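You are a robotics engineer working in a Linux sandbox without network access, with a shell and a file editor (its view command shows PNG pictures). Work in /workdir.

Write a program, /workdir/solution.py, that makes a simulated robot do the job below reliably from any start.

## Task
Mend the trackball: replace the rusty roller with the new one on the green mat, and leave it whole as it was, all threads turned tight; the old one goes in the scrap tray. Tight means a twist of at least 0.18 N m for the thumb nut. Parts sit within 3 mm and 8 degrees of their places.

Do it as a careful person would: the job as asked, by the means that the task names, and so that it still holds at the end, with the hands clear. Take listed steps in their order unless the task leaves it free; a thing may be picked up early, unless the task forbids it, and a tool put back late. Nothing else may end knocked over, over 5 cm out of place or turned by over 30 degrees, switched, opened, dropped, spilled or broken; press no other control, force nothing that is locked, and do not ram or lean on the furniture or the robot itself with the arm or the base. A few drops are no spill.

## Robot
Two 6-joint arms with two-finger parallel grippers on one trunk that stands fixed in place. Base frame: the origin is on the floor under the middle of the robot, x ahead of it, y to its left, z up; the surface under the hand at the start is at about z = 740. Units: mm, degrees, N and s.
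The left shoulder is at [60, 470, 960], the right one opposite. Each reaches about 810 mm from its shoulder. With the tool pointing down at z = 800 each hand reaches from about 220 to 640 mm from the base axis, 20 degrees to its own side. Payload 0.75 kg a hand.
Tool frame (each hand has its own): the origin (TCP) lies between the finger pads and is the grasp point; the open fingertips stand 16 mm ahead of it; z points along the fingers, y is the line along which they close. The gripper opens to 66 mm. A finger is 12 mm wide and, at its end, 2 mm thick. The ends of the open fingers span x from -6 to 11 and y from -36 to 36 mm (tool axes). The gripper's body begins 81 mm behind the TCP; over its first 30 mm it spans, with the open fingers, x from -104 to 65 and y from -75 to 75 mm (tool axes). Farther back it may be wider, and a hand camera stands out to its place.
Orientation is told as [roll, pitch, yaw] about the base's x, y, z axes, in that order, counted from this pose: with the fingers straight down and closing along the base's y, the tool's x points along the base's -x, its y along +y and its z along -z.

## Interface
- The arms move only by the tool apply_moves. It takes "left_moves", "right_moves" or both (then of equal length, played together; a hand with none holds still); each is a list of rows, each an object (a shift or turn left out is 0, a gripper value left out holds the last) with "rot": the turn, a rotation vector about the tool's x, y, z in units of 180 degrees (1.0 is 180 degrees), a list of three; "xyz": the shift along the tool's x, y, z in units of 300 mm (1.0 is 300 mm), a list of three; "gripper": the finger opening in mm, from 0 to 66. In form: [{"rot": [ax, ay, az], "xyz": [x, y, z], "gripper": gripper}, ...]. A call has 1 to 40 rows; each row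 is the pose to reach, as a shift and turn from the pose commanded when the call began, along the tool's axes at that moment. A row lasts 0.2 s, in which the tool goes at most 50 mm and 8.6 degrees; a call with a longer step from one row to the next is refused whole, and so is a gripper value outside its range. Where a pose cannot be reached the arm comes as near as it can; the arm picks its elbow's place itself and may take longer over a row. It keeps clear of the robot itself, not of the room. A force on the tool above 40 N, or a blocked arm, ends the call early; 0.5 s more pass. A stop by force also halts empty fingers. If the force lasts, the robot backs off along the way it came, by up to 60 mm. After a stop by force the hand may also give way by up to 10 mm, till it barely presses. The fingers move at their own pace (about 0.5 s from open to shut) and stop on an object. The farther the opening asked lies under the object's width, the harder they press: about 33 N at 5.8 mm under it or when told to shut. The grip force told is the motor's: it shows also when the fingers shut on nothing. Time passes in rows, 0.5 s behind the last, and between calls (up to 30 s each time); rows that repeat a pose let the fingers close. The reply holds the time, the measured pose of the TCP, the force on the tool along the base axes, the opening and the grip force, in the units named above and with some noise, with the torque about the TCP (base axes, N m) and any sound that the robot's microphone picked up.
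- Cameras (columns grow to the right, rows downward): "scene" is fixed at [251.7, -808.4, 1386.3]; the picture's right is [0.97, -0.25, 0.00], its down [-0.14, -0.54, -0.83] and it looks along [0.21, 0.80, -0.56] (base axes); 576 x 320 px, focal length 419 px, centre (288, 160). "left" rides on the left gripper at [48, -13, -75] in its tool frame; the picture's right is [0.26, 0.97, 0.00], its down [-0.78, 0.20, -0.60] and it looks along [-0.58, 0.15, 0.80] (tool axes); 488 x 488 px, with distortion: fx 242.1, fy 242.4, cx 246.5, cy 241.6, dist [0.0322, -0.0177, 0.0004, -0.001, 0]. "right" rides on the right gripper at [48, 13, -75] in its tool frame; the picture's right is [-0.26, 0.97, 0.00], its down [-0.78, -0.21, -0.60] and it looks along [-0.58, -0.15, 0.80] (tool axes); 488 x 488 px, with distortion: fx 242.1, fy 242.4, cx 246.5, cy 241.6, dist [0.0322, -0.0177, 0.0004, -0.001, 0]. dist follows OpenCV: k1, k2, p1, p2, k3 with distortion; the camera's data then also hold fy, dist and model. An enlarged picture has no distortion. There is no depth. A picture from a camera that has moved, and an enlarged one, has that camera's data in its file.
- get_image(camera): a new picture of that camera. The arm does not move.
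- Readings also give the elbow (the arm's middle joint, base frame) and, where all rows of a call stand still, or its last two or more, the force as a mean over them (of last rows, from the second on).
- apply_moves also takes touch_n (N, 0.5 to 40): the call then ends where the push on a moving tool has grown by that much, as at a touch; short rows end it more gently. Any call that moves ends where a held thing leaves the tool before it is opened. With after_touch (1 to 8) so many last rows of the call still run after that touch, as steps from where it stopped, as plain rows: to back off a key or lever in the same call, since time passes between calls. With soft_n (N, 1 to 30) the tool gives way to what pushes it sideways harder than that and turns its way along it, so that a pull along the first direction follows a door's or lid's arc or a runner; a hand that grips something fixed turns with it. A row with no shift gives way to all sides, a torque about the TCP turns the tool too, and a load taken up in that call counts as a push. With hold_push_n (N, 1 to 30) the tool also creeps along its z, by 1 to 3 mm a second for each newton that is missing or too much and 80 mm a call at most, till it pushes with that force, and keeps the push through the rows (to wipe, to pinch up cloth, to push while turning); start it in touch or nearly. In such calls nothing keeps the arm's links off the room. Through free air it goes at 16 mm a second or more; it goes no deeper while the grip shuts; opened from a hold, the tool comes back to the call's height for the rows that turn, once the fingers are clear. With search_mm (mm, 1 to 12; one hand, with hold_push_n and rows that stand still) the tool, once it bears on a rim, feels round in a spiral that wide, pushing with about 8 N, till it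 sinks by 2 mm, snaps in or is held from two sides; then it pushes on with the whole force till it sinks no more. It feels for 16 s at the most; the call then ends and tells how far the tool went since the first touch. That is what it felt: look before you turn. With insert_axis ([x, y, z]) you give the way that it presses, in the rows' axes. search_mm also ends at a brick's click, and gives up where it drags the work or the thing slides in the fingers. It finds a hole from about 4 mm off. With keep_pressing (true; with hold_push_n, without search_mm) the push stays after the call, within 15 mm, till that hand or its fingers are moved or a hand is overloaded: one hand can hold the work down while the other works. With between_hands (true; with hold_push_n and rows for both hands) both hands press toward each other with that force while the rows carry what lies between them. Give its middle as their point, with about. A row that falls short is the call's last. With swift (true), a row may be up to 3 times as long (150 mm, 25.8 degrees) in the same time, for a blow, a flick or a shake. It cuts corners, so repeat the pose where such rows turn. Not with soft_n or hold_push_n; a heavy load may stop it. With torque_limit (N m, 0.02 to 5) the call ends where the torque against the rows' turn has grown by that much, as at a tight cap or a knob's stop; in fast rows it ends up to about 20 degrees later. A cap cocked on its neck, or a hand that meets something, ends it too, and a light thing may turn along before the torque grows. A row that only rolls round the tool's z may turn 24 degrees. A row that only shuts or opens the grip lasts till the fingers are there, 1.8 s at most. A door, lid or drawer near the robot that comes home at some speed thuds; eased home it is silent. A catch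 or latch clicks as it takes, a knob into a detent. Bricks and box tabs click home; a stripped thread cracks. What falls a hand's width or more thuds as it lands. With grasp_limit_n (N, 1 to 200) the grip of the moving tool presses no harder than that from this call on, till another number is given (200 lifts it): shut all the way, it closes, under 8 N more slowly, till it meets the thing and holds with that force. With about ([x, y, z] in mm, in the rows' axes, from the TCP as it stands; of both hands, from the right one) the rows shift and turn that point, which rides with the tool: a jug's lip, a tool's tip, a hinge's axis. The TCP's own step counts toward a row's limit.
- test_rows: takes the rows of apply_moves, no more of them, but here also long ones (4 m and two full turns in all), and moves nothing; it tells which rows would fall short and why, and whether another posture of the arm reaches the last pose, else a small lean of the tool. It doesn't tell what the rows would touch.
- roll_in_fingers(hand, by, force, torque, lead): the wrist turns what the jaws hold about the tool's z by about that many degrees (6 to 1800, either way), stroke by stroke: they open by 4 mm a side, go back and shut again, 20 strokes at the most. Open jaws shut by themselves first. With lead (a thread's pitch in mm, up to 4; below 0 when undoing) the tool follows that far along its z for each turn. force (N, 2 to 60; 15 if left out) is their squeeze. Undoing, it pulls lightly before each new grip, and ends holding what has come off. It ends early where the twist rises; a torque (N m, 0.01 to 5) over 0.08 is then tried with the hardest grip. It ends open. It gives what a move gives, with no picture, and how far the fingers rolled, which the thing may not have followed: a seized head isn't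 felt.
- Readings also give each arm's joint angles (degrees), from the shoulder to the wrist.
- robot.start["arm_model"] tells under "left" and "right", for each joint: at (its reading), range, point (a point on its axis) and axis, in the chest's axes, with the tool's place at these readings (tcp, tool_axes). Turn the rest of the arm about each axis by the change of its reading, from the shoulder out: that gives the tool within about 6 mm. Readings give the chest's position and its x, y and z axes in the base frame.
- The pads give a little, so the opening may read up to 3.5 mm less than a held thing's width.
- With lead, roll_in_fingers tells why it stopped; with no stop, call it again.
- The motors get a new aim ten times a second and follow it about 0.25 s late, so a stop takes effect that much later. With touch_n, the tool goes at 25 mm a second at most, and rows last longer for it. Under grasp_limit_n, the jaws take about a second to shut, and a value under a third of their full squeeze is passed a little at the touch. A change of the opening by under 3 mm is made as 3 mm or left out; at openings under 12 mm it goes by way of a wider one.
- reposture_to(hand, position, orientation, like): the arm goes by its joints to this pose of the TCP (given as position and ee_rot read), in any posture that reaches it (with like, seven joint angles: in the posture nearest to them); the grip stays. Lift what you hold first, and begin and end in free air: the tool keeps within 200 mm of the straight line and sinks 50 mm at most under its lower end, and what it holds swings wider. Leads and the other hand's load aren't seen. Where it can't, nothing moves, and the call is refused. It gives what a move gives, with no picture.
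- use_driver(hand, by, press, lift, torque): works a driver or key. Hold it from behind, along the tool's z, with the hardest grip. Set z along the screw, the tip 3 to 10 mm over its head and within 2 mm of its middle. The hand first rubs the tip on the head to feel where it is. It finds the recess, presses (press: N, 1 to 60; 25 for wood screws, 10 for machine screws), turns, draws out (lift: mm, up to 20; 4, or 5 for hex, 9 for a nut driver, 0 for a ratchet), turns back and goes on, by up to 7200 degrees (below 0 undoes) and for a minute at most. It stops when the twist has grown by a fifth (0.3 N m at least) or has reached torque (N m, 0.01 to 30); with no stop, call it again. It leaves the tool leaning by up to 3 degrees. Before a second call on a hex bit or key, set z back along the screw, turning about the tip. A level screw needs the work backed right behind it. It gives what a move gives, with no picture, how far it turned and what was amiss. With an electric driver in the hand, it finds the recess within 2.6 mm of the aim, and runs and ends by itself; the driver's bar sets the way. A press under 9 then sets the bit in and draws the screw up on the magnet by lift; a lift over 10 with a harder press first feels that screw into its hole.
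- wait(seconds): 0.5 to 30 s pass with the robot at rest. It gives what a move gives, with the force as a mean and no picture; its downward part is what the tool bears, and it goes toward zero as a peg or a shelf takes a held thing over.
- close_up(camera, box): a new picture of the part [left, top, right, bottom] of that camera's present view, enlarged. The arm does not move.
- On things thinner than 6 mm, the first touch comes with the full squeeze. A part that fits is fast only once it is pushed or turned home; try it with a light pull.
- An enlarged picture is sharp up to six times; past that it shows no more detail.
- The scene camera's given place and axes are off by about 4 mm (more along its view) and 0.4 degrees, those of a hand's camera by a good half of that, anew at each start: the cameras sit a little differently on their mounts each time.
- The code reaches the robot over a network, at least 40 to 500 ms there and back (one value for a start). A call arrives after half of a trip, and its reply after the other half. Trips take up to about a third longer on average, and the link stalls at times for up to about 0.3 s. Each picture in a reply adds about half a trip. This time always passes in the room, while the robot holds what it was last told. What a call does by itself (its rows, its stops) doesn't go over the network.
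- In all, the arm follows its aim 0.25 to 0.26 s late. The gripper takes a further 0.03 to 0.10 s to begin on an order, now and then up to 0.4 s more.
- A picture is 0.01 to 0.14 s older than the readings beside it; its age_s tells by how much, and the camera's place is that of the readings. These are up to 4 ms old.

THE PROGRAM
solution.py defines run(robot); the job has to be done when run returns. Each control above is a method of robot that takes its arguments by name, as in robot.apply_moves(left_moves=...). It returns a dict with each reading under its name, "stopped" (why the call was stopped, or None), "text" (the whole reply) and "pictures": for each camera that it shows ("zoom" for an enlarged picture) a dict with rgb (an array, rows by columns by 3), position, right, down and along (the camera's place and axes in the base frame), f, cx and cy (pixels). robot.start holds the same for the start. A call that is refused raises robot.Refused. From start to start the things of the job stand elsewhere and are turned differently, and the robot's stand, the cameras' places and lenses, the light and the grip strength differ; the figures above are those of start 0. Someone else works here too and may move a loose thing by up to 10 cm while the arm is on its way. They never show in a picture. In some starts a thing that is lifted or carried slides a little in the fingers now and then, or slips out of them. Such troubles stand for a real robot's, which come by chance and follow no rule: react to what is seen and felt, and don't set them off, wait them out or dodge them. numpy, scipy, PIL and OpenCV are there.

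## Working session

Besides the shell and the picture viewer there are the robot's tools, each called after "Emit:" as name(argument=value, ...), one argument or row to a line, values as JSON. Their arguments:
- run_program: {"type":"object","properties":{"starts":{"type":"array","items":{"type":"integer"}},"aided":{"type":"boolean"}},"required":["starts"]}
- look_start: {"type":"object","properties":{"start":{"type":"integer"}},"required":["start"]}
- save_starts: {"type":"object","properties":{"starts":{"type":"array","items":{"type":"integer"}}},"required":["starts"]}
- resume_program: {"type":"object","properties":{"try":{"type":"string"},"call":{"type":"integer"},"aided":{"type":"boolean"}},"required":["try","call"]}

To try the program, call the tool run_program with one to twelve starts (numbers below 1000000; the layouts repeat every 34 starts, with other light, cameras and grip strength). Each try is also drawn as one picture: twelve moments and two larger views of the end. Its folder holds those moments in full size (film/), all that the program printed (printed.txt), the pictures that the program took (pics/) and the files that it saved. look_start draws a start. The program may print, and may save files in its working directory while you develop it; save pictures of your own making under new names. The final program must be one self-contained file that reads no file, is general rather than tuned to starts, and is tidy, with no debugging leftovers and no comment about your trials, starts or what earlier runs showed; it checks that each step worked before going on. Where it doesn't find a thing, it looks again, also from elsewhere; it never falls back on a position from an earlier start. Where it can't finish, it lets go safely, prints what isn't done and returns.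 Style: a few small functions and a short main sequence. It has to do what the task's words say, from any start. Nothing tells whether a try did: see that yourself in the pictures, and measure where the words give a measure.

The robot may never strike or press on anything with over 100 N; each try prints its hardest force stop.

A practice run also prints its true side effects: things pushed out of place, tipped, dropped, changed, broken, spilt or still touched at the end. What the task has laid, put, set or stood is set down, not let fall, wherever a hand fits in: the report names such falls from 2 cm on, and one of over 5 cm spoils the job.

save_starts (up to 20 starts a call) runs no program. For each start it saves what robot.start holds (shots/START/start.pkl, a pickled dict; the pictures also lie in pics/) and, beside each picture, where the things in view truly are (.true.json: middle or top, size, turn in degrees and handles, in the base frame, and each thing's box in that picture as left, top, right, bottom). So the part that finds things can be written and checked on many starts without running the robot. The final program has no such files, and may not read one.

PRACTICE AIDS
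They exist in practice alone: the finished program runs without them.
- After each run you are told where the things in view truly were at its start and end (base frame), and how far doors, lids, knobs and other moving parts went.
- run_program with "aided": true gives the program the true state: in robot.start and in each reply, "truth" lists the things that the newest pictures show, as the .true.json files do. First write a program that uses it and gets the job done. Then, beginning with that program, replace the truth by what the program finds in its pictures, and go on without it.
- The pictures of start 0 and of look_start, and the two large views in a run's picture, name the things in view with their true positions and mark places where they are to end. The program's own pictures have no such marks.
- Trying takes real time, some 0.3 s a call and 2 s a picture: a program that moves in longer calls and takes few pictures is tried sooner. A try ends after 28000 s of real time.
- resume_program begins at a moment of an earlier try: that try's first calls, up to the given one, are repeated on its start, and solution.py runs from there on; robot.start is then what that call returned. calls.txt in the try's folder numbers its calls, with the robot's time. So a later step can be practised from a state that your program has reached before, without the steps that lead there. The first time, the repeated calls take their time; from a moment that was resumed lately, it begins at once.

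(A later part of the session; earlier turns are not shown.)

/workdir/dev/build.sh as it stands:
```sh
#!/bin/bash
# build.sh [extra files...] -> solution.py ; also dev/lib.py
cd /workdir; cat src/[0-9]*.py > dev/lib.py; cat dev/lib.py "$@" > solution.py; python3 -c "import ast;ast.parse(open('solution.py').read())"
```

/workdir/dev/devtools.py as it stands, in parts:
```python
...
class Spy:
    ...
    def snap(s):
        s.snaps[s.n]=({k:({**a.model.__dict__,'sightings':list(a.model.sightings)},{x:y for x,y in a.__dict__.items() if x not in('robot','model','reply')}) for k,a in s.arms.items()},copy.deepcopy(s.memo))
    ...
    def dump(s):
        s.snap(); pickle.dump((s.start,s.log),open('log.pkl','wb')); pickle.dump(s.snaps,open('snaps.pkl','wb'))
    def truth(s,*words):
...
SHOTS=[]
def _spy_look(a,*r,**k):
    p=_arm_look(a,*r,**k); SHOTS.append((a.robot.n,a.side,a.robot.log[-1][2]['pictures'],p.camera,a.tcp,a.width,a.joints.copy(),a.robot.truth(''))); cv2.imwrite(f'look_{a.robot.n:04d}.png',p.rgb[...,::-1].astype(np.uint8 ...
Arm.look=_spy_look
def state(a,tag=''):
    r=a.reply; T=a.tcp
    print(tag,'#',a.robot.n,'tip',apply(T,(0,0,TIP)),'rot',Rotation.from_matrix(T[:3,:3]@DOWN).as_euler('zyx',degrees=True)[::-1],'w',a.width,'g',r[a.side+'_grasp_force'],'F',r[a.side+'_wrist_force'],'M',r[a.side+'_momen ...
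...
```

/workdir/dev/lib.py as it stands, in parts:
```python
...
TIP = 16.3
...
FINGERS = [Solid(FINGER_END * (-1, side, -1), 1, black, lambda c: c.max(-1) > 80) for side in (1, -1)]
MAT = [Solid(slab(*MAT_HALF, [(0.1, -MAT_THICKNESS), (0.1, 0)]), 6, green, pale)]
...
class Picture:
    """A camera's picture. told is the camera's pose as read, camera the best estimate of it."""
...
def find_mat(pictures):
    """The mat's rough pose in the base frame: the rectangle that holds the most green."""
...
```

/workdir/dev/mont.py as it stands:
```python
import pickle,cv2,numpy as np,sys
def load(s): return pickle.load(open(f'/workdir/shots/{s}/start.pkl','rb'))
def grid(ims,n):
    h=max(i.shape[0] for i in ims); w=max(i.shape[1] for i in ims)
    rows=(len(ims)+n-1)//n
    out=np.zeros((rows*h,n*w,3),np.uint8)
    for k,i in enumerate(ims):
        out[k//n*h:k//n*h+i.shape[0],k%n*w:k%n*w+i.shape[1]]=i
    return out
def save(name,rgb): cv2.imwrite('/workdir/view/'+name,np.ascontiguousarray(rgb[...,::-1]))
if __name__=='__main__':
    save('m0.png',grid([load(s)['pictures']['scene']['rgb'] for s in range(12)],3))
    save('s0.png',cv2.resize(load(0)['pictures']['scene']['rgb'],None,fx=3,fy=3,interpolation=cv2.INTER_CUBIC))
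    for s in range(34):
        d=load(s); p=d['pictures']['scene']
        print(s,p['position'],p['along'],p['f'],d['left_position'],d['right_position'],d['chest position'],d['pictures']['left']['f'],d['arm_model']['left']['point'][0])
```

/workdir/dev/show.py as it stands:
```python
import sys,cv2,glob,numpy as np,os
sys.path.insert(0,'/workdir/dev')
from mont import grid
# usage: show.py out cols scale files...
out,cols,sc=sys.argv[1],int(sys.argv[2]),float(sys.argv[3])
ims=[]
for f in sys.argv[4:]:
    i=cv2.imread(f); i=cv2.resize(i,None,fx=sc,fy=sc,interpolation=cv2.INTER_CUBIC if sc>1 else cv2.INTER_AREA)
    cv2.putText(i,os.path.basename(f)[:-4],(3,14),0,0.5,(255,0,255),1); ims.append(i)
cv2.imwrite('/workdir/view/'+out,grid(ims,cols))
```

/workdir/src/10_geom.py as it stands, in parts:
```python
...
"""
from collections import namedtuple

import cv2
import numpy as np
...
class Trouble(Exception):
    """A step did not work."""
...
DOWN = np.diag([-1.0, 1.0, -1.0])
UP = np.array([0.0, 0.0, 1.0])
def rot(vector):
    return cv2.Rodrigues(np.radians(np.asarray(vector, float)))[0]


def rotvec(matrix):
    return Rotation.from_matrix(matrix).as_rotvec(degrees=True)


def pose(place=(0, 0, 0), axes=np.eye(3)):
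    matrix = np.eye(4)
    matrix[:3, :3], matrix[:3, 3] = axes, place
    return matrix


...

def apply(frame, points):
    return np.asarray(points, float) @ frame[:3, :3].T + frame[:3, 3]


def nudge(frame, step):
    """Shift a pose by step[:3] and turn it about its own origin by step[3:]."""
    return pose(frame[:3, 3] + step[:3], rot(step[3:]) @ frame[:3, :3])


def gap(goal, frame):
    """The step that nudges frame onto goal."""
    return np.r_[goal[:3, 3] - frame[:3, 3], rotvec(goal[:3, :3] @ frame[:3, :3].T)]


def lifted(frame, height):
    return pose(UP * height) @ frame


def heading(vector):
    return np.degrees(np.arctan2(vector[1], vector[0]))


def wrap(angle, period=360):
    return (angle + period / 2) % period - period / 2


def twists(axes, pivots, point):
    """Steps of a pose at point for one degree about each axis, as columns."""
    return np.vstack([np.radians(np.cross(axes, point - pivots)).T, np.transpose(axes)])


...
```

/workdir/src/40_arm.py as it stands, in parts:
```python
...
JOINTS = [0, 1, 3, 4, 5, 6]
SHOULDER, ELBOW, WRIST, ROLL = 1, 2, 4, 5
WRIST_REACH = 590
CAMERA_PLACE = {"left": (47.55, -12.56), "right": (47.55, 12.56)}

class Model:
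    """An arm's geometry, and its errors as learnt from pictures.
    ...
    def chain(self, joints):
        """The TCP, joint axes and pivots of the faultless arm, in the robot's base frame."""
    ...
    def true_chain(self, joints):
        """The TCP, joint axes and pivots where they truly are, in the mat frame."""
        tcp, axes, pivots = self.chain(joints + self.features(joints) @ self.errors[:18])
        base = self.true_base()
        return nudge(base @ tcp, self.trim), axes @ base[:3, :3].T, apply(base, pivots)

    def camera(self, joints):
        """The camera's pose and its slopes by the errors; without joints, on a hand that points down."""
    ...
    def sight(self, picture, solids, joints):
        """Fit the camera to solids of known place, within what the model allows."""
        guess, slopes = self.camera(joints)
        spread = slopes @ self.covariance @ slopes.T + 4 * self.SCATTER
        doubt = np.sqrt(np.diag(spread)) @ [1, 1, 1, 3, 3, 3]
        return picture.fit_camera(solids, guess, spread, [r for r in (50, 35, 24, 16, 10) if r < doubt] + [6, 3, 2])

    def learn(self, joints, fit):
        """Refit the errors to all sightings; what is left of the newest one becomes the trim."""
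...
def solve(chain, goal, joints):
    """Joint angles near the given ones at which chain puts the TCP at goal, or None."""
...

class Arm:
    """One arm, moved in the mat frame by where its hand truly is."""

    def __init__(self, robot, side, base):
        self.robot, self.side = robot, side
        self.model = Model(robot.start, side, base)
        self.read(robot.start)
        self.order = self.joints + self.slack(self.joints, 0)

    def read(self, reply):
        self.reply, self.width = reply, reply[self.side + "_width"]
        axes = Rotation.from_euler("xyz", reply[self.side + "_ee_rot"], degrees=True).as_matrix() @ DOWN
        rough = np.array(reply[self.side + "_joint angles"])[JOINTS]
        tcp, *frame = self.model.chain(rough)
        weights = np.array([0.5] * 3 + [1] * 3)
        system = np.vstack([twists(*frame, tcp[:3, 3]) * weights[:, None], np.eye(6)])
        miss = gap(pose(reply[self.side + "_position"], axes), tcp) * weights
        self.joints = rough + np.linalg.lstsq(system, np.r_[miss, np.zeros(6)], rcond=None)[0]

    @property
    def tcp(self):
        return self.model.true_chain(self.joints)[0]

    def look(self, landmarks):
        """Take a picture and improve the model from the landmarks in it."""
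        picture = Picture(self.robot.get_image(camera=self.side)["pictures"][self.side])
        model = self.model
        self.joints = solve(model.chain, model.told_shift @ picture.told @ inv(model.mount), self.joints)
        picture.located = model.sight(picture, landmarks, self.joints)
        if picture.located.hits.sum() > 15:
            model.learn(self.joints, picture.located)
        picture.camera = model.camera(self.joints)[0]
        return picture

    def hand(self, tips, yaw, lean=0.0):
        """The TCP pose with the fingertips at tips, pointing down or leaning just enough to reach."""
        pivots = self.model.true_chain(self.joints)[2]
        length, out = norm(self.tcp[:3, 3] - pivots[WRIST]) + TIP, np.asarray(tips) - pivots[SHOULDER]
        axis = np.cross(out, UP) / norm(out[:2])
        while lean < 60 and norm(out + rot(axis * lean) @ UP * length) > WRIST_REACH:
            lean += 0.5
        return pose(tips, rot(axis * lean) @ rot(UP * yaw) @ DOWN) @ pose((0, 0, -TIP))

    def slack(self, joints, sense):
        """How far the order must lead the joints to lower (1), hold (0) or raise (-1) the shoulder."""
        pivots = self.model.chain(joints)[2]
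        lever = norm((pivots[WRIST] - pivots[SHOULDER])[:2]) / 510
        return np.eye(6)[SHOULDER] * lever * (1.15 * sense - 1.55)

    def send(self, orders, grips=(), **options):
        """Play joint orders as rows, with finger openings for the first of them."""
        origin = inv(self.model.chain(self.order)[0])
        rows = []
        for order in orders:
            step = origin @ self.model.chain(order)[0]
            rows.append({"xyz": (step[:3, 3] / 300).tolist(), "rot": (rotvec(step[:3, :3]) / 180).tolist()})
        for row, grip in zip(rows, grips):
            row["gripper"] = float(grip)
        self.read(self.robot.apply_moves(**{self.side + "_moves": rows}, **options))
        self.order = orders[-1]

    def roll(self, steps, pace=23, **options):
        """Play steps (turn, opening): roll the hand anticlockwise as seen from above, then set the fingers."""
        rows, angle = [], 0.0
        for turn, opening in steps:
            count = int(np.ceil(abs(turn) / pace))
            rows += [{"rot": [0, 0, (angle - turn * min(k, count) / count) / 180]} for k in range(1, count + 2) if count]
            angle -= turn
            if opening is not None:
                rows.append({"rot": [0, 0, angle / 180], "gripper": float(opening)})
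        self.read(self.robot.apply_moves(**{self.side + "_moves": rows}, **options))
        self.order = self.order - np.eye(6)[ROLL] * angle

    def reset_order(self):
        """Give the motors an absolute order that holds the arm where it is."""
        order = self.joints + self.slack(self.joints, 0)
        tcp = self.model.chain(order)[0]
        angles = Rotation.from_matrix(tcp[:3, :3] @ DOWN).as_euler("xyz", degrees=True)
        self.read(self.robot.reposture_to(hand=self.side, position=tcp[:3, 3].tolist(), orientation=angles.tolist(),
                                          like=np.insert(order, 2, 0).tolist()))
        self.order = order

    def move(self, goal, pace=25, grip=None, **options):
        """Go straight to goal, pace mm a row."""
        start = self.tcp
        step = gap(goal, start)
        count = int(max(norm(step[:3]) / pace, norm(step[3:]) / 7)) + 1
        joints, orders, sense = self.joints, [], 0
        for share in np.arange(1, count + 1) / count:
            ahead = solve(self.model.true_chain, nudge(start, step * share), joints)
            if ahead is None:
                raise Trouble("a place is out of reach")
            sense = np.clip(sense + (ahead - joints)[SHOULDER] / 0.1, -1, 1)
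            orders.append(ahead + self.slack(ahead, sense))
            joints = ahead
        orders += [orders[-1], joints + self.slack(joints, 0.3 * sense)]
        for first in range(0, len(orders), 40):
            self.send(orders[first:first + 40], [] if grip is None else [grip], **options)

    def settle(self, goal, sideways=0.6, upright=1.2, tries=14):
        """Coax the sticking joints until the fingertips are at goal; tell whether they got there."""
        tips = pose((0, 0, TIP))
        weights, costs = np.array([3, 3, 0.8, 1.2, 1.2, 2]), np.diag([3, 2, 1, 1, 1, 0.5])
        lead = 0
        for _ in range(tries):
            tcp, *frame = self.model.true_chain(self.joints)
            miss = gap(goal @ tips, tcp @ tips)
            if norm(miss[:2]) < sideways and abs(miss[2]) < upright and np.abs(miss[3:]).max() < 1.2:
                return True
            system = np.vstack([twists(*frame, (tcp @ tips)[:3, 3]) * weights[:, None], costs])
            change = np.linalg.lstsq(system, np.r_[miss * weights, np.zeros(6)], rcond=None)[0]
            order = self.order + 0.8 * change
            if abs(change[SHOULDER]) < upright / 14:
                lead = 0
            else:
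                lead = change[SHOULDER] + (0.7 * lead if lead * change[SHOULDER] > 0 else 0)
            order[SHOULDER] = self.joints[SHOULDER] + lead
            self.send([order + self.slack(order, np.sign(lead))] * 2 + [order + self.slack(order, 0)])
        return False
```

```bash
cd /workdir; python3 - <<'E'
p='src/40_arm.py'; s=open(p).read()
s=s.replace("WRIST_REACH = 590\n","WRIST_REACH, WRIST_LENGTH = 595, 199.7\nTIPS = pose((0, 0, TIP))\n")
s=s[:s.index("class Arm:")]+'''class Arm:
    """One arm, moved in the mat frame by where its fingertips truly are."""

    def __init__(self, robot, side, base):
        self.robot, self.side, self.sign = robot, side, 1 if side == "left" else -1
        self.model = Model(robot.start, side, base)
        self.read(robot.start)
        self.order = None

    def read(self, reply):
        self.width = reply[self.side + "_width"]
        axes = Rotation.from_euler("xyz", reply[self.side + "_ee_rot"], degrees=True).as_matrix() @ DOWN
        self.twist = -axes[:, 2] @ reply[self.side + "_moment"]
        rough = np.array(reply[self.side + "_joint angles"])[JOINTS]
        tcp, *frame = self.model.chain(rough)
        weights = np.array([0.5] * 3 + [1] * 3)
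        system = np.vstack([twists(*frame, tcp[:3, 3]) * weights[:, None], np.eye(6)])
        miss = gap(pose(reply[self.side + "_position"], axes), tcp) * weights
        self.joints = rough + np.linalg.lstsq(system, np.r_[miss, np.zeros(6)], rcond=None)[0]

    @property
    def hand(self):
        """The tool frame, moved forward to the fingertips."""
        return self.model.true_chain(self.joints)[0] @ TIPS

    @property
    def shoulder(self):
        return self.model.true_chain(self.joints)[2][SHOULDER]

    def stretch(self, hands):
        return norm(hands[..., :3, 3] - hands[..., :3, 2] * (WRIST_LENGTH + TIP) - self.shoulder, axis=-1)

    def within_reach(self, hand):
        """That hand pose, leant towards the shoulder as far as it takes to reach it."""
        out = hand[:3, 3] - self.shoulder
        leant = np.array([nudge(hand, np.r_[0, 0, 0, np.cross(out, UP) / norm(out[:2]) * a]) for a in range(50)])
        fits = self.stretch(leant) <= WRIST_REACH + 2
        if not fits.any():
            raise Trouble("a place is out of reach")
        return leant[fits.argmax()]

    def look(self, learn=False):
        """Take a picture; with learn, improve the model from the mat's edges in it."""
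        picture = Picture(self.robot.get_image(camera=self.side)["pictures"][self.side])
        model = self.model
        self.joints = solve(model.chain, model.told_shift @ picture.told @ inv(model.mount), self.joints)
        if learn:
            fit = model.sight(picture, MAT, self.joints)
            if fit.hits.sum() > 15:
                model.learn(self.joints, fit)
        picture.camera = model.camera(self.joints)[0]
        return picture

    def slack(self, joints, sense):
        """How far the order must lead the joints to lower (1), hold (0) or raise (-1) the shoulder."""
        pivots = self.model.chain(joints)[2]
        lever = norm((pivots[WRIST] - pivots[SHOULDER])[:2]) / 510
        return np.eye(6)[SHOULDER] * lever * (1.15 * sense - 1.55)

    def held_order(self):
        """The joint angles that the motors aim at. After a stop, an absolute move makes them known again."""
        if self.order is None:
            self.order = self.joints + self.slack(self.joints, 0)
            tcp = self.model.chain(self.order)[0]
            angles = Rotation.from_matrix(tcp[:3, :3] @ DOWN).as_euler("xyz", degrees=True)
            with suppress(self.robot.Refused):
                self.read(self.robot.reposture_to(hand=self.side, position=tcp[:3, 3].tolist(),
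                                                  orientation=angles.tolist(), like=np.insert(self.order, 2, 0).tolist()))
        return self.order

    def play(self, rows, order, **options):
        reply = self.robot.apply_moves(**{self.side + "_moves": rows}, **options)
        self.read(reply)
        self.order = None if reply["stopped"] else order
        if reply["stopped"]:
            raise Trouble(f"the {self.side} arm was stopped: {reply['stopped']}")

    def send(self, orders, opening=None):
        """Play joint orders, in as many rows as the steps between them need."""
        path = [self.held_order()]
        for order in orders:
            step = gap(self.model.chain(order)[0], self.model.chain(path[-1])[0])
            path += list(np.linspace(path[-1], order, int(max(norm(step[:3]) / 45, norm(step[3:]) / 8)) + 2)[1:])
        for first in range(0, len(path) - 1, 40):
            origin, *tcps = (self.model.chain(order)[0] for order in path[first:first + 41])
            rows = [{"xyz": (step[:3, 3] / 300).tolist(), "rot": (rotvec(step[:3, :3]) / 180).tolist()}
                    for step in inv(origin) @ tcps]
            if opening is not None:
                rows[0]["gripper"] = float(opening)
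            self.play(rows, path[first + len(rows)])

    def roll(self, *steps):
        """Play steps (turn, opening): roll the hand anticlockwise as seen from above, then set the fingers."""
        rows, angle = [], 0.0
        for turn, opening in steps:
            if turn:
                angles = np.linspace(angle, angle + turn, int(abs(turn) / 23) + 2)[1:]
                rows += [{"rot": [0, 0, -a / 180]} for a in [*angles, angles[-1]]]
            angle += turn
            if opening is not None:
                rows.append({"rot": [0, 0, -angle / 180], "gripper": float(opening)})
        self.play(rows, self.held_order() + np.eye(6)[ROLL] * angle)

    def grip(self, opening):
        self.roll((0, opening))

    def move(self, hand, pace=25, opening=None):
        """Take the fingertips straight to a pose, pace mm a row."""
        start, goal = self.hand, self.within_reach(hand)
        swing = Rotation.align_vectors([goal[:3, 2]], [start[:3, 2]])[0].as_rotvec(degrees=True)
        step = np.r_[goal[:3, 3] - start[:3, 3], swing]
        path, orders, sense = [self.joints], [], 0
        for share in np.linspace(0, 1, int(max(norm(step[:3]) / pace, norm(swing) / 4)) + 2)[1:]:
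            path.append(solve(self.model.true_chain, nudge(start, step * share) @ inv(TIPS), path[-1]))
        path = np.array(path)
        last = wrap(path[-1, ROLL] - heading((inv(nudge(start, step)) @ goal)[:, 0]))
        path[:, ROLL] = np.linspace(self.joints[ROLL], np.clip(last, -168, 168), len(path))
        for joints, ahead in zip(path, path[1:]):
            sense = np.clip(sense + (ahead - joints)[SHOULDER] / 0.1, -1, 1)
            orders.append(ahead + self.slack(ahead, sense))
        self.send(orders + [orders[-1], ahead + self.slack(ahead, 0.3 * sense)], opening)

    def settle(self, hand, sideways=0.7, upright=1.2, tries=14):
        """Coax the sticking joints, a few mm a call, until the fingertips are at a pose; tell whether they are."""
        weights, costs = np.array([3, 3, 0.8, 1.2, 1.2, 2]), np.diag([3, 2, 1, 1, 1, 0.5])
        lead = 0
        for left in range(tries, -1, -1):
            order, miss = self.held_order(), gap(hand, self.hand)
            there = norm(miss[:2]) < sideways and abs(miss[2]) < upright and np.abs(miss[3:]).max() < 0.6 + sideways
            if there or not left:
                return there
            miss[2] = np.clip(miss[2], -4, 4)
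            slopes = twists(*self.model.true_chain(self.joints)[1:], self.hand[:3, 3])
            change = np.linalg.lstsq(np.vstack([slopes * weights[:, None], costs]),
                                     np.r_[miss * weights, np.zeros(6)], rcond=None)[0]
            if abs(change[SHOULDER]) < upright / 14:
                lead = 0
            else:
                lead = change[SHOULDER] + (0.7 * lead if lead * change[SHOULDER] > 0 else 0)
            order = self.joints + np.clip(order - self.joints, -1.2, 1.2) + 0.8 * change
            order[SHOULDER] = self.joints[SHOULDER] + lead
            self.send([order + self.slack(order, np.sign(lead))] * 2 + [order + self.slack(order, 0)])


'''
open(p,'w').write(s)
p='src/10_geom.py'; s=open(p).read()
s=s.replace("from collections import namedtuple\n","from collections import namedtuple\nfrom contextlib import suppress\n")
s=s.replace('''def apply(frame''','''def downward(place, yaw):
    """The pose of a hand that points down."""
    return pose(place, rot(UP * yaw) @ DOWN)


def apply(frame''')
open(p,'w').write(s)
p='dev/devtools.py'; s=open(p).read()
s=s.replace("a.tcp,a.width,a.joints","a.hand,a.width,a.joints")
s=s[:s.index("def state(")]+'''_arm_read=Arm.read
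def _spy_read(a,r): a.reply=r; _arm_read(a,r)
Arm.read=_spy_read
NOTES=open('notes.txt','w',buffering=1)
def note(*a): print(*a,file=NOTES)
def ps(T): return np.r_[T[:3,3],rotvec(T[:3,:3])]
def state(a,tag=''):
    r=a.reply; T=a.hand
    note(tag,'#',a.robot.n,'tip',T[:3,3],'rot',Rotation.from_matrix(T[:3,:3]@DOWN).as_euler('zyx',degrees=True)[::-1],'w',a.width,'g',r[a.side+'_grasp_force'],'F',r[a.side+'_wrist_force'],'tw %.2f'%a.twist,r['stopped'] or '',[l for l in r['text'].split('\\n') if not l.startswith(('left','right','chest','time','stopped'))] or '')
def run(robot):
    spy=Spy(robot)
    try: experiment(spy)
    except Exception as e: traceback.print_exc(file=NOTES); print('EXC',repr(e)[:100])
    spy.dump(); pickle.dump(SHOTS,open('shots.pkl','wb'))
'''
s=s.replace("s.snap(); pickle.dump((s.start,s.log),open('log.pkl','wb'))","s.snap(); pickle.dump((s.start,[(n,k,{**r,'pictures':0}) for n,k,r in s.log]),open('log.pkl','wb'))")
open(p,'w').write(s)
E
cat > dev/e8.py <<'E'
def experiment(robot):
    base=inv(find_mat(robot.start['pictures']))
    L=Arm(robot,'left',base); R=Arm(robot,'right',base)
    def park(a): a.move(downward(apply(base,(330,a.sign*400,1000)),0))
    for a in (R,L):
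        a.model.learn(None,a.model.sight(Picture(robot.start['pictures'][a.side]),FINGERS,None)); a.look(True)
    park(R)
    for a in (L,R):
        sh=a.shoulder; out=[]; s=a.sign
        for x,y,z,yaw in [(-60,110,200,-15),(-20,200,110,50),(-40,180,90,110),(0,60,130,-90),(-60,40,110,-140),(-130,40,130,-15),(90,0,130,-15),(-130,200,130,-15)]:
            y=max(y,s*sh[1]-np.sqrt(610**2-(x-sh[0])**2))
            a.move(downward((x,s*y,z),s*yaw)); t=a.hand; pic=a.look(True); out.append('%.1f'%(norm(gap(a.hand,t)[:3])))
        T={n:(np.array(c),y) for sh in SHOTS for n,c,y,_ in sh[-1] or []}
        if 'roller' in T:
            p=T['roller'][0]-np.r_[T['green mat'][0][:2],746.5]
            if norm((p-a.shoulder)[:2])<680:
                a.move(downward(p+(0,0,110),T['roller'][1])); a.look()
                if np.abs(p[:2]-(30,0)).max()>130: a.move(downward(p+(0,0,35),T['roller'][1]),opening=30); a.look(); a.move(lifted(a.hand,100),opening=66)
        park(a); note(*out)
E
dev/build.sh dev/devtools.py dev/e8.py
```

```text
(no output)
```

Emit:
run_program(
  starts=[3],
  aided=true,
)

```text
start 3: the program ran to its end; ended at 110 s after 51 calls; force stops 0; side effects: none; picture: runs/017_start3/film.png
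truly, at the start (base frame, mm): roller middle [314.0, 75.0, 746.0], turned -122.0 degrees; yellow ball middle [495.0, 130.0, 786.0], turned -90.0 degrees; trackball cover middle [495.0, 130.0, 799.0], turned -90.0 degrees; thumb nut middle [447.0, 178.0, 804.0], turned -90.0 degrees; thumb nut middle [543.0, 82.0, 804.0], turned -90.0 degrees; scrap tray top [535.0, -35.0, 751.0], turned 34.0 degrees; trackball case middle [495.0, 130.0, 777.0], turned -90.0 degrees; green mat middle [465.0, 130.0, 751.0], turned -90.0 degrees; scrap tray middle [535.0, -35.0, 758.0], turned 34.0 degrees; yellow cloth middle [453.0, -297.0, 759.0], its own corners [[495.0, -399.0, 741.0], [479.0, -291.0, 741.0], [344.0, -209.0, 742.0], [531.0, -293.0, 742.0]], 25% lying open
truly, at the end (base frame, mm): roller middle [314.0, 75.0, 746.0], turned -122.0 degrees; yellow ball middle [495.0, 130.0, 786.0], turned -90.0 degrees; trackball cover middle [495.0, 130.0, 799.0], turned -90.0 degrees; thumb nut middle [447.0, 178.0, 804.0], turned -90.0 degrees; thumb nut middle [543.0, 82.0, 804.0], turned -90.0 degrees; scrap tray top [535.0, -35.0, 751.0], turned 34.0 degrees; pocket spray middle [355.0, -507.0, 783.0], turned -90.0 degrees; yellow cloth middle [453.0, -297.0, 759.0], its own corners [[495.0, -399.0, 741.0], [479.0, -291.0, 741.0], [344.0, -209.0, 742.0], [531.0, -293.0, 742.0]], 25% lying open; dusting brush middle [355.0, -570.0, 777.0], turned -90.0 degrees; blue spray cap middle [355.0, -633.0, 753.0], turned 90.0 degrees; swab tube middle [355.0, -696.0, 780.0], turned -90.0 degrees; trackball case middle [495.0, 130.0, 777.0], turned -90.0 degrees; green mat middle [465.0, 130.0, 751.0], turned -90.0 degrees; black tray middle [520.0, -625.0, 754.0], turned -90.0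 degrees
```

Emit:
run_program(
  starts=[0,23,26,29,30,1],
  aided=true,
)

```text
start 0: the program ran to its end; ended at 87 s after 44 calls; force stops 0; side effects: none; picture: runs/018_start0/film.png
truly, at the start (base frame, mm): roller middle [582.0, 75.0, 747.0], turned 110.0 degrees; yellow ball middle [445.0, 80.0, 786.0], turned -90.0 degrees; trackball cover middle [445.0, 80.0, 799.0], turned -90.0 degrees; thumb nut middle [397.0, 128.0, 804.0], turned -90.0 degrees; thumb nut middle [493.0, 32.0, 804.0], turned -90.0 degrees; scrap tray top [392.0, -163.0, 751.0], turned 175.0 degrees; trackball case middle [445.0, 80.0, 777.0], turned -90.0 degrees; scrap tray middle [392.0, -163.0, 758.0], turned 175.0 degrees; green mat middle [415.0, 80.0, 751.0], turned -90.0 degrees; pink arcade button middle [505.0, 460.0, 756.0], turned 90.0 degrees; yellow cloth middle [403.0, -347.0, 759.0], its own corners [[445.0, -449.0, 741.0], [428.0, -341.0, 741.0], [294.0, -259.0, 742.0], [481.0, -343.0, 742.0]], 25% lying open; gamepad leaflet middle [719.0, 190.0, 873.0], turned -90.0 degrees; teal arcade button middle [577.0, 460.0, 756.0], turned 90.0 degrees; orange arcade button middle [505.0, 528.0, 756.0], turned 90.0 degrees
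truly, at the end (base frame, mm): roller middle [582.0, 75.0, 747.0], turned 110.0 degrees; trackball cover middle [445.0, 80.0, 799.0], turned -90.0 degrees; thumb nut middle [493.0, 32.0, 804.0], turned -90.0 degrees; scrap tray top [392.0, -163.0, 751.0], turned 175.0 degrees; yellow cloth middle [403.0, -347.0, 759.0], its own corners [[445.0, -449.0, 741.0], [428.0, -341.0, 741.0], [294.0, -259.0, 742.0], [481.0, -343.0, 742.0]], 25% lying open; pocket spray middle [305.0, -557.0, 783.0], turned -90.0 degrees; dusting brush middle [305.0, -620.0, 777.0], turned -90.0 degrees; scrap tray middle [392.0, -163.0, 758.0], turned 175.0 degrees; blue spray cap middle [305.0, -683.0, 753.0], turned 90.0 degrees; yellow arcade button middle [649.0, 460.0, 756.0], turned 90.0 degrees; swab tube middle [305.0, -746.0, 780.0], turned -90.0 degrees; blue arcade button middle [649.0, 528.0, 756.0], turned 90.0 degrees; trackball case middle [445.0, 80.0, 777.0], turned -90.0 degrees; green mat middle [415.0, 80.0, 751.0], turned -90.0 degrees; black tray middle [470.0, -675.0, 754.0], turned -90.0 degrees; trackball leaflet middle [719.0, -245.0, 873.0], turned -90.0 degrees

start 23: the program ran to its end; ended at 127 s after 49 calls; force stops 0; side effects: none; picture: runs/018_start23/film.png
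truly, at the start (base frame, mm): roller middle [232.0, 57.0, 747.0], turned 119.0 degrees; yellow ball middle [445.0, 180.0, 786.0], turned -90.0 degrees; trackball cover middle [445.0, 180.0, 799.0], turned -90.0 degrees; thumb nut middle [397.0, 228.0, 804.0], turned -90.0 degrees; thumb nut middle [493.0, 132.0, 804.0], turned -90.0 degrees; scrap tray top [526.0, 30.0, 751.0], turned 90.0 degrees; scrap tray middle [526.0, 30.0, 758.0], turned 90.0 degrees; trackball case middle [445.0, 180.0, 777.0], turned -90.0 degrees; green mat middle [415.0, 180.0, 751.0], turned -90.0 degrees; yellow cloth middle [403.0, -247.0, 759.0], its own corners [[445.0, -349.0, 741.0], [428.0, -241.0, 741.0], [294.0, -159.0, 742.0], [481.0, -243.0, 742.0]], 25% lying open; gamepad leaflet middle [719.0, 290.0, 873.0], turned -90.0 degrees; trackball leaflet middle [749.0, -145.0, 873.0], turned -90.0 degrees; pink arcade button middle [505.0, 560.0, 756.0], turned 90.0 degrees
truly, at the end (base frame, mm): roller middle [232.0, 57.0, 747.0], turned 119.0 degrees; trackball cover middle [445.0, 180.0, 799.0], turned -90.0 degrees; pocket spray middle [305.0, -457.0, 783.0], turned -90.0 degrees; dusting brush middle [305.0, -520.0, 777.0], turned -90.0 degrees; yellow cloth middle [403.0, -247.0, 759.0], its own corners [[445.0, -349.0, 741.0], [428.0, -241.0, 741.0], [294.0, -159.0, 742.0], [481.0, -243.0, 742.0]], 25% lying open; blue spray cap middle [305.0, -583.0, 753.0], turned 90.0 degrees; pink arcade button middle [505.0, 560.0, 756.0], turned 90.0 degrees; swab tube middle [305.0, -646.0, 780.0], turned -90.0 degrees; trackball case middle [445.0, 180.0, 777.0], turned -90.0 degrees; green mat middle [415.0, 180.0, 751.0], turned -90.0 degrees; black tray middle [470.0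, -575.0, 754.0], turned -90.0 degrees; orange arcade button middle [505.0, 628.0, 756.0], turned 90.0 degrees; teal arcade button middle [577.0, 560.0, 756.0], turned 90.0 degrees; white arcade button middle [577.0, 628.0, 756.0], turned 90.0 degrees; yellow arcade button middle [649.0, 560.0, 756.0], turned 90.0 degrees; gamepad leaflet middle [719.0, 290.0, 873.0], turned -90.0 degrees

start 26: the program ran to its end; ended at 132 s after 50 calls; force stops 0; side effects: none; picture: runs/018_start26/film.png
truly, at the start (base frame, mm): roller middle [303.0, -135.0, 747.0], turned -137.0 degrees; yellow ball middle [495.0, 80.0, 786.0], turned -90.0 degrees; trackball cover middle [495.0, 80.0, 799.0], turned -90.0 degrees; thumb nut middle [447.0, 128.0, 804.0], turned -90.0 degrees; thumb nut middle [543.0, 32.0, 804.0], turned -90.0 degrees; scrap tray top [478.0, -122.0, 751.0], turned -174.0 degrees; scrap tray middle [478.0, -122.0, 758.0], turned -174.0 degrees; yellow cloth middle [453.0, -347.0, 759.0], its own corners [[495.0, -449.0, 741.0], [478.0, -341.0, 741.0], [344.0, -259.0, 742.0], [531.0, -343.0, 742.0]], 25% lying open; trackball case middle [495.0, 80.0, 777.0], turned -90.0 degrees; green mat middle [465.0, 80.0, 751.0], turned -90.0 degrees; trackball leaflet middle [769.0, -245.0, 873.0], turned -90.0 degrees; pocket spray middle [355.0, -557.0, 783.0], turned -90.0 degrees
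truly, at the end (base frame, mm): roller middle [303.0, -135.0, 747.0], turned -137.0 degrees; yellow ball middle [495.0, 80.0, 786.0], turned -90.0 degrees; trackball cover middle [495.0, 80.0, 799.0], turned -90.0 degrees; thumb nut middle [447.0, 128.0, 804.0], turned -90.0 degrees; thumb nut middle [543.0, 32.0, 804.0], turned -90.0 degrees; scrap tray top [478.0, -122.0, 751.0], turned -174.0 degrees; pocket spray middle [355.0, -557.0, 783.0], turned -90.0 degrees; yellow cloth middle [453.0, -347.0, 759.0], its own corners [[495.0, -449.0, 741.0], [478.0, -341.0, 741.0], [344.0, -259.0, 742.0], [531.0, -343.0, 742.0]], 25% lying open; dusting brush middle [355.0, -620.0, 777.0], turned -90.0 degrees; pink arcade button middle [555.0, 460.0, 756.0], turned 90.0 degrees; orange arcade button middle [555.0, 528.0, 756.0], turned 90.0 degrees; blue spray cap middle [355.0, -683.0, 753.0], turned 90.0 degrees; teal arcade button middle [627.0, 460.0, 756.0], turned 90.0 degrees; scrap tray middle [478.0, -122.0, 758.0], turned -174.0 degrees; white arcade button middle [627.0, 528.0, 756.0], turned 90.0 degrees; swab tube middle [355.0, -746.0, 780.0], turned -90.0 degrees

start 29: the program ran to its end; ended at 110 s after 44 calls; force stops 0; side effects: none; picture: runs/018_start29/film.png
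truly, at the start (base frame, mm): roller middle [594.0, 134.0, 747.0], turned -126.0 degrees; yellow ball middle [445.0, 180.0, 786.0], turned -90.0 degrees; trackball cover middle [445.0, 180.0, 799.0], turned -90.0 degrees; thumb nut middle [397.0, 228.0, 804.0], turned -90.0 degrees; thumb nut middle [493.0, 132.0, 804.0], turned -90.0 degrees; scrap tray top [472.0, 20.0, 751.0], turned 41.0 degrees; scrap tray middle [472.0, 20.0, 758.0], turned 41.0 degrees; yellow cloth middle [403.0, -247.0, 759.0], its own corners [[445.0, -349.0, 741.0], [428.0, -241.0, 741.0], [294.0, -159.0, 742.0], [481.0, -243.0, 742.0]], 25% lying open; trackball case middle [445.0, 180.0, 777.0], turned -90.0 degrees; green mat middle [415.0, 180.0, 751.0], turned -90.0 degrees; trackball leaflet middle [719.0, -145.0, 873.0], turned -90.0 degrees; gamepad leaflet middle [719.0, 290.0, 873.0], turned -90.0 degrees; pocket spray middle [305.0, -457.0, 783.0], turned -90.0 degrees
truly, at the end (base frame, mm): roller middle [594.0, 134.0, 747.0], turned -126.0 degrees; yellow ball middle [445.0, 180.0, 786.0], turned -90.0 degrees; trackball cover middle [445.0, 180.0, 799.0], turned -90.0 degrees; thumb nut middle [397.0, 228.0, 804.0], turned -90.0 degrees; thumb nut middle [493.0, 132.0, 804.0], turned -90.0 degrees; scrap tray top [472.0, 20.0, 751.0], turned 41.0 degrees; pocket spray middle [305.0, -457.0, 783.0], turned -90.0 degrees; dusting brush middle [305.0, -520.0, 777.0], turned -90.0 degrees; yellow cloth middle [403.0, -247.0, 759.0], its own corners [[445.0, -349.0, 741.0], [428.0, -241.0, 741.0], [294.0, -159.0, 742.0], [481.0, -243.0, 742.0]], 25% lying open; blue spray cap middle [305.0, -583.0, 753.0], turned 90.0 degrees; swab tube middle [305.0, -646.0, 780.0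], turned -90.0 degrees; trackball case middle [445.0, 180.0, 777.0], turned -90.0 degrees; green mat middle [415.0, 180.0, 751.0], turned -90.0 degrees; black tray middle [470.0, -575.0, 754.0], turned -90.0 degrees; red tube cap middle [305.0, -709.0, 750.0], turned 90.0 degrees; yellow arcade button middle [649.0, 560.0, 756.0], turned 90.0 degrees

start 30: the program ran to its end; ended at 100 s after 42 calls; force stops 0; side effects: none; picture: runs/018_start30/film.png
truly, at the start (base frame, mm): roller middle [444.0, 226.0, 753.0], turned -175.0 degrees; yellow ball middle [495.0, 130.0, 786.0], turned -90.0 degrees; trackball cover middle [495.0, 130.0, 799.0], turned -90.0 degrees; thumb nut middle [447.0, 178.0, 804.0], turned -90.0 degrees; thumb nut middle [543.0, 82.0, 804.0], turned -90.0 degrees; scrap tray top [327.0, 136.0, 751.0], turned -89.0 degrees; scrap tray middle [326.0, 136.0, 758.0], turned -89.0 degrees; pink arcade button middle [555.0, 510.0, 756.0], turned 90.0 degrees; trackball case middle [495.0, 130.0, 777.0], turned -90.0 degrees; green mat middle [465.0, 130.0, 751.0], turned -90.0 degrees; teal arcade button middle [627.0, 510.0, 756.0], turned 90.0 degrees; yellow cloth middle [453.0, -297.0, 759.0], its own corners [[495.0, -399.0, 741.0], [479.0, -291.0, 741.0], [344.0, -209.0, 742.0], [531.0, -293.0, 742.0]], 25% lying open; white arcade button middle [627.0, 578.0, 756.0], turned 90.0 degrees; gamepad leaflet middle [769.0, 240.0, 873.0], turned -90.0 degrees; yellow arcade button middle [699.0, 510.0, 756.0], turned 90.0 degrees
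truly, at the end (base frame, mm): roller middle [444.0, 226.0, 753.0], turned -175.0 degrees; yellow ball middle [495.0, 130.0, 786.0], turned -90.0 degrees; trackball cover middle [495.0, 130.0, 799.0], turned -90.0 degrees; thumb nut middle [447.0, 178.0, 804.0], turned -90.0 degrees; thumb nut middle [543.0, 82.0, 804.0], turned -90.0 degrees; scrap tray top [327.0, 136.0, 751.0], turned -89.0 degrees; pocket spray middle [355.0, -507.0, 783.0], turned -90.0 degrees; dusting brush middle [355.0, -570.0, 777.0], turned -90.0 degrees; yellow cloth middle [453.0, -297.0, 759.0], its own corners [[495.0, -399.0, 741.0], [479.0, -291.0, 741.0], [344.0, -209.0, 742.0], [531.0, -293.0, 742.0]], 25% lying open; blue spray cap middle [355.0, -633.0, 753.0], turned 90.0 degrees; scrap tray middle [326.0, 136.0, 758.0], turned -89.0 degrees; swab tube middle [355.0, -696.0, 780.0], turned -90.0 degrees; green mat middle [465.0, 130.0, 751.0], turned -90.0 degrees; trackball case middle [495.0, 130.0, 777.0], turned -90.0 degrees; black tray middle [520.0, -625.0, 754.0], turned -90.0 degrees; red tube cap middle [355.0, -759.0, 750.0], turned 90.0 degrees

start 1: the program ran to its end; ended at 89 s after 43 calls; force stops 0; side effects: none; picture: runs/018_start1/film.png
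truly, at the start (base frame, mm): roller middle [287.0, -133.0, 753.0], turned 69.0 degrees; yellow ball middle [395.0, -20.0, 786.0], turned -90.0 degrees; trackball cover middle [395.0, -20.0, 799.0], turned -90.0 degrees; thumb nut middle [347.0, 28.0, 804.0], turned -90.0 degrees; thumb nut middle [443.0, -68.0, 804.0], turned -90.0 degrees; scrap tray top [414.0, -200.0, 751.0], turned -80.0 degrees; scrap tray middle [414.0, -200.0, 758.0], turned -80.0 degrees; trackball case middle [395.0, -20.0, 777.0], turned -90.0 degrees; green mat middle [365.0, -20.0, 751.0], turned -90.0 degrees; yellow cloth middle [353.0, -447.0, 759.0], its own corners [[395.0, -549.0, 741.0], [378.0, -441.0, 741.0], [244.0, -359.0, 742.0], [431.0, -443.0, 742.0]], 25% lying open; gamepad leaflet middle [669.0, 90.0, 873.0], turned -90.0 degrees; trackball leaflet middle [669.0, -345.0, 873.0], turned -90.0 degrees; pink arcade button middle [455.0, 360.0, 756.0], turned 90.0 degrees; teal arcade button middle [527.0, 360.0, 756.0], turned 90.0 degrees; orange arcade button middle [455.0, 428.0, 756.0], turned 90.0 degrees
truly, at the end (base frame, mm): roller middle [287.0, -133.0, 753.0], turned 69.0 degrees; yellow ball middle [395.0, -20.0, 786.0], turned -90.0 degrees; trackball cover middle [395.0, -20.0, 799.0], turned -90.0 degrees; thumb nut middle [347.0, 28.0, 804.0], turned -90.0 degrees; thumb nut middle [443.0, -68.0, 804.0], turned -90.0 degrees; scrap tray top [414.0, -200.0, 751.0], turned -80.0 degrees; yellow cloth middle [353.0, -447.0, 759.0], its own corners [[395.0, -549.0, 741.0], [378.0, -441.0, 741.0], [244.0, -359.0, 742.0], [431.0, -443.0, 742.0]], 25% lying open; orange arcade button middle [455.0, 428.0, 756.0], turned 90.0 degrees; pink arcade button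 middle [455.0, 360.0, 756.0], turned 90.0 degrees; white arcade button middle [527.0, 428.0, 756.0], turned 90.0 degrees; teal arcade button middle [527.0, 360.0, 756.0], turned 90.0 degrees; scrap tray middle [414.0, -200.0, 758.0], turned -80.0 degrees; pocket spray middle [255.0, -657.0, 783.0], turned -90.0 degrees; blue arcade button middle [599.0, 428.0, 756.0], turned 90.0 degrees; yellow arcade button middle [599.0, 360.0, 756.0], turned 90.0 degrees; trackball leaflet middle [669.0, -345.0, 873.0], turned -90.0 degrees
```

```bash
cd /workdir; cat runs/017*/notes.txt runs/018*/notes.txt; python3 dev/show.py a.png 6 0.62 $(ls runs/017_start3/look*.png | sed -n '3,20p')
```

```text
0.8 0.4 0.8 0.5 0.5 0.7 0.4 0.3
2.9 0.2 1.0 1.0 0.5 2.2 1.3 0.5
0.9 0.9 0.3 0.2 0.2 0.7 0.7 0.5
3.4 0.6 0.6 1.3 0.7 0.4 0.5 0.3
0.2 0.5 0.4 0.3 0.4 0.5 0.2 0.1
9.2 1.9 0.8 0.5 0.3 0.1 0.8 0.4
0.9 0.6 0.5 0.3 0.2 0.6 0.2 0.5
2.5 0.9 0.5 0.5 0.3 0.7 0.3 0.6
2.3 0.2 0.5 0.3 0.4 0.4 0.4 1.1
0.9 1.2 0.4 0.4 0.2 0.2 0.8 0.3
1.1 1.9 0.6 0.6 0.5 0.9 0.4 0.4
5.5 0.8 0.4 0.4 0.5 0.6 0.6 0.2
6.0 0.1 1.0 0.6 0.3 1.1 1.5 0.4
4.6 0.9 1.0 0.4 0.4 0.7 2.0 0.4
```

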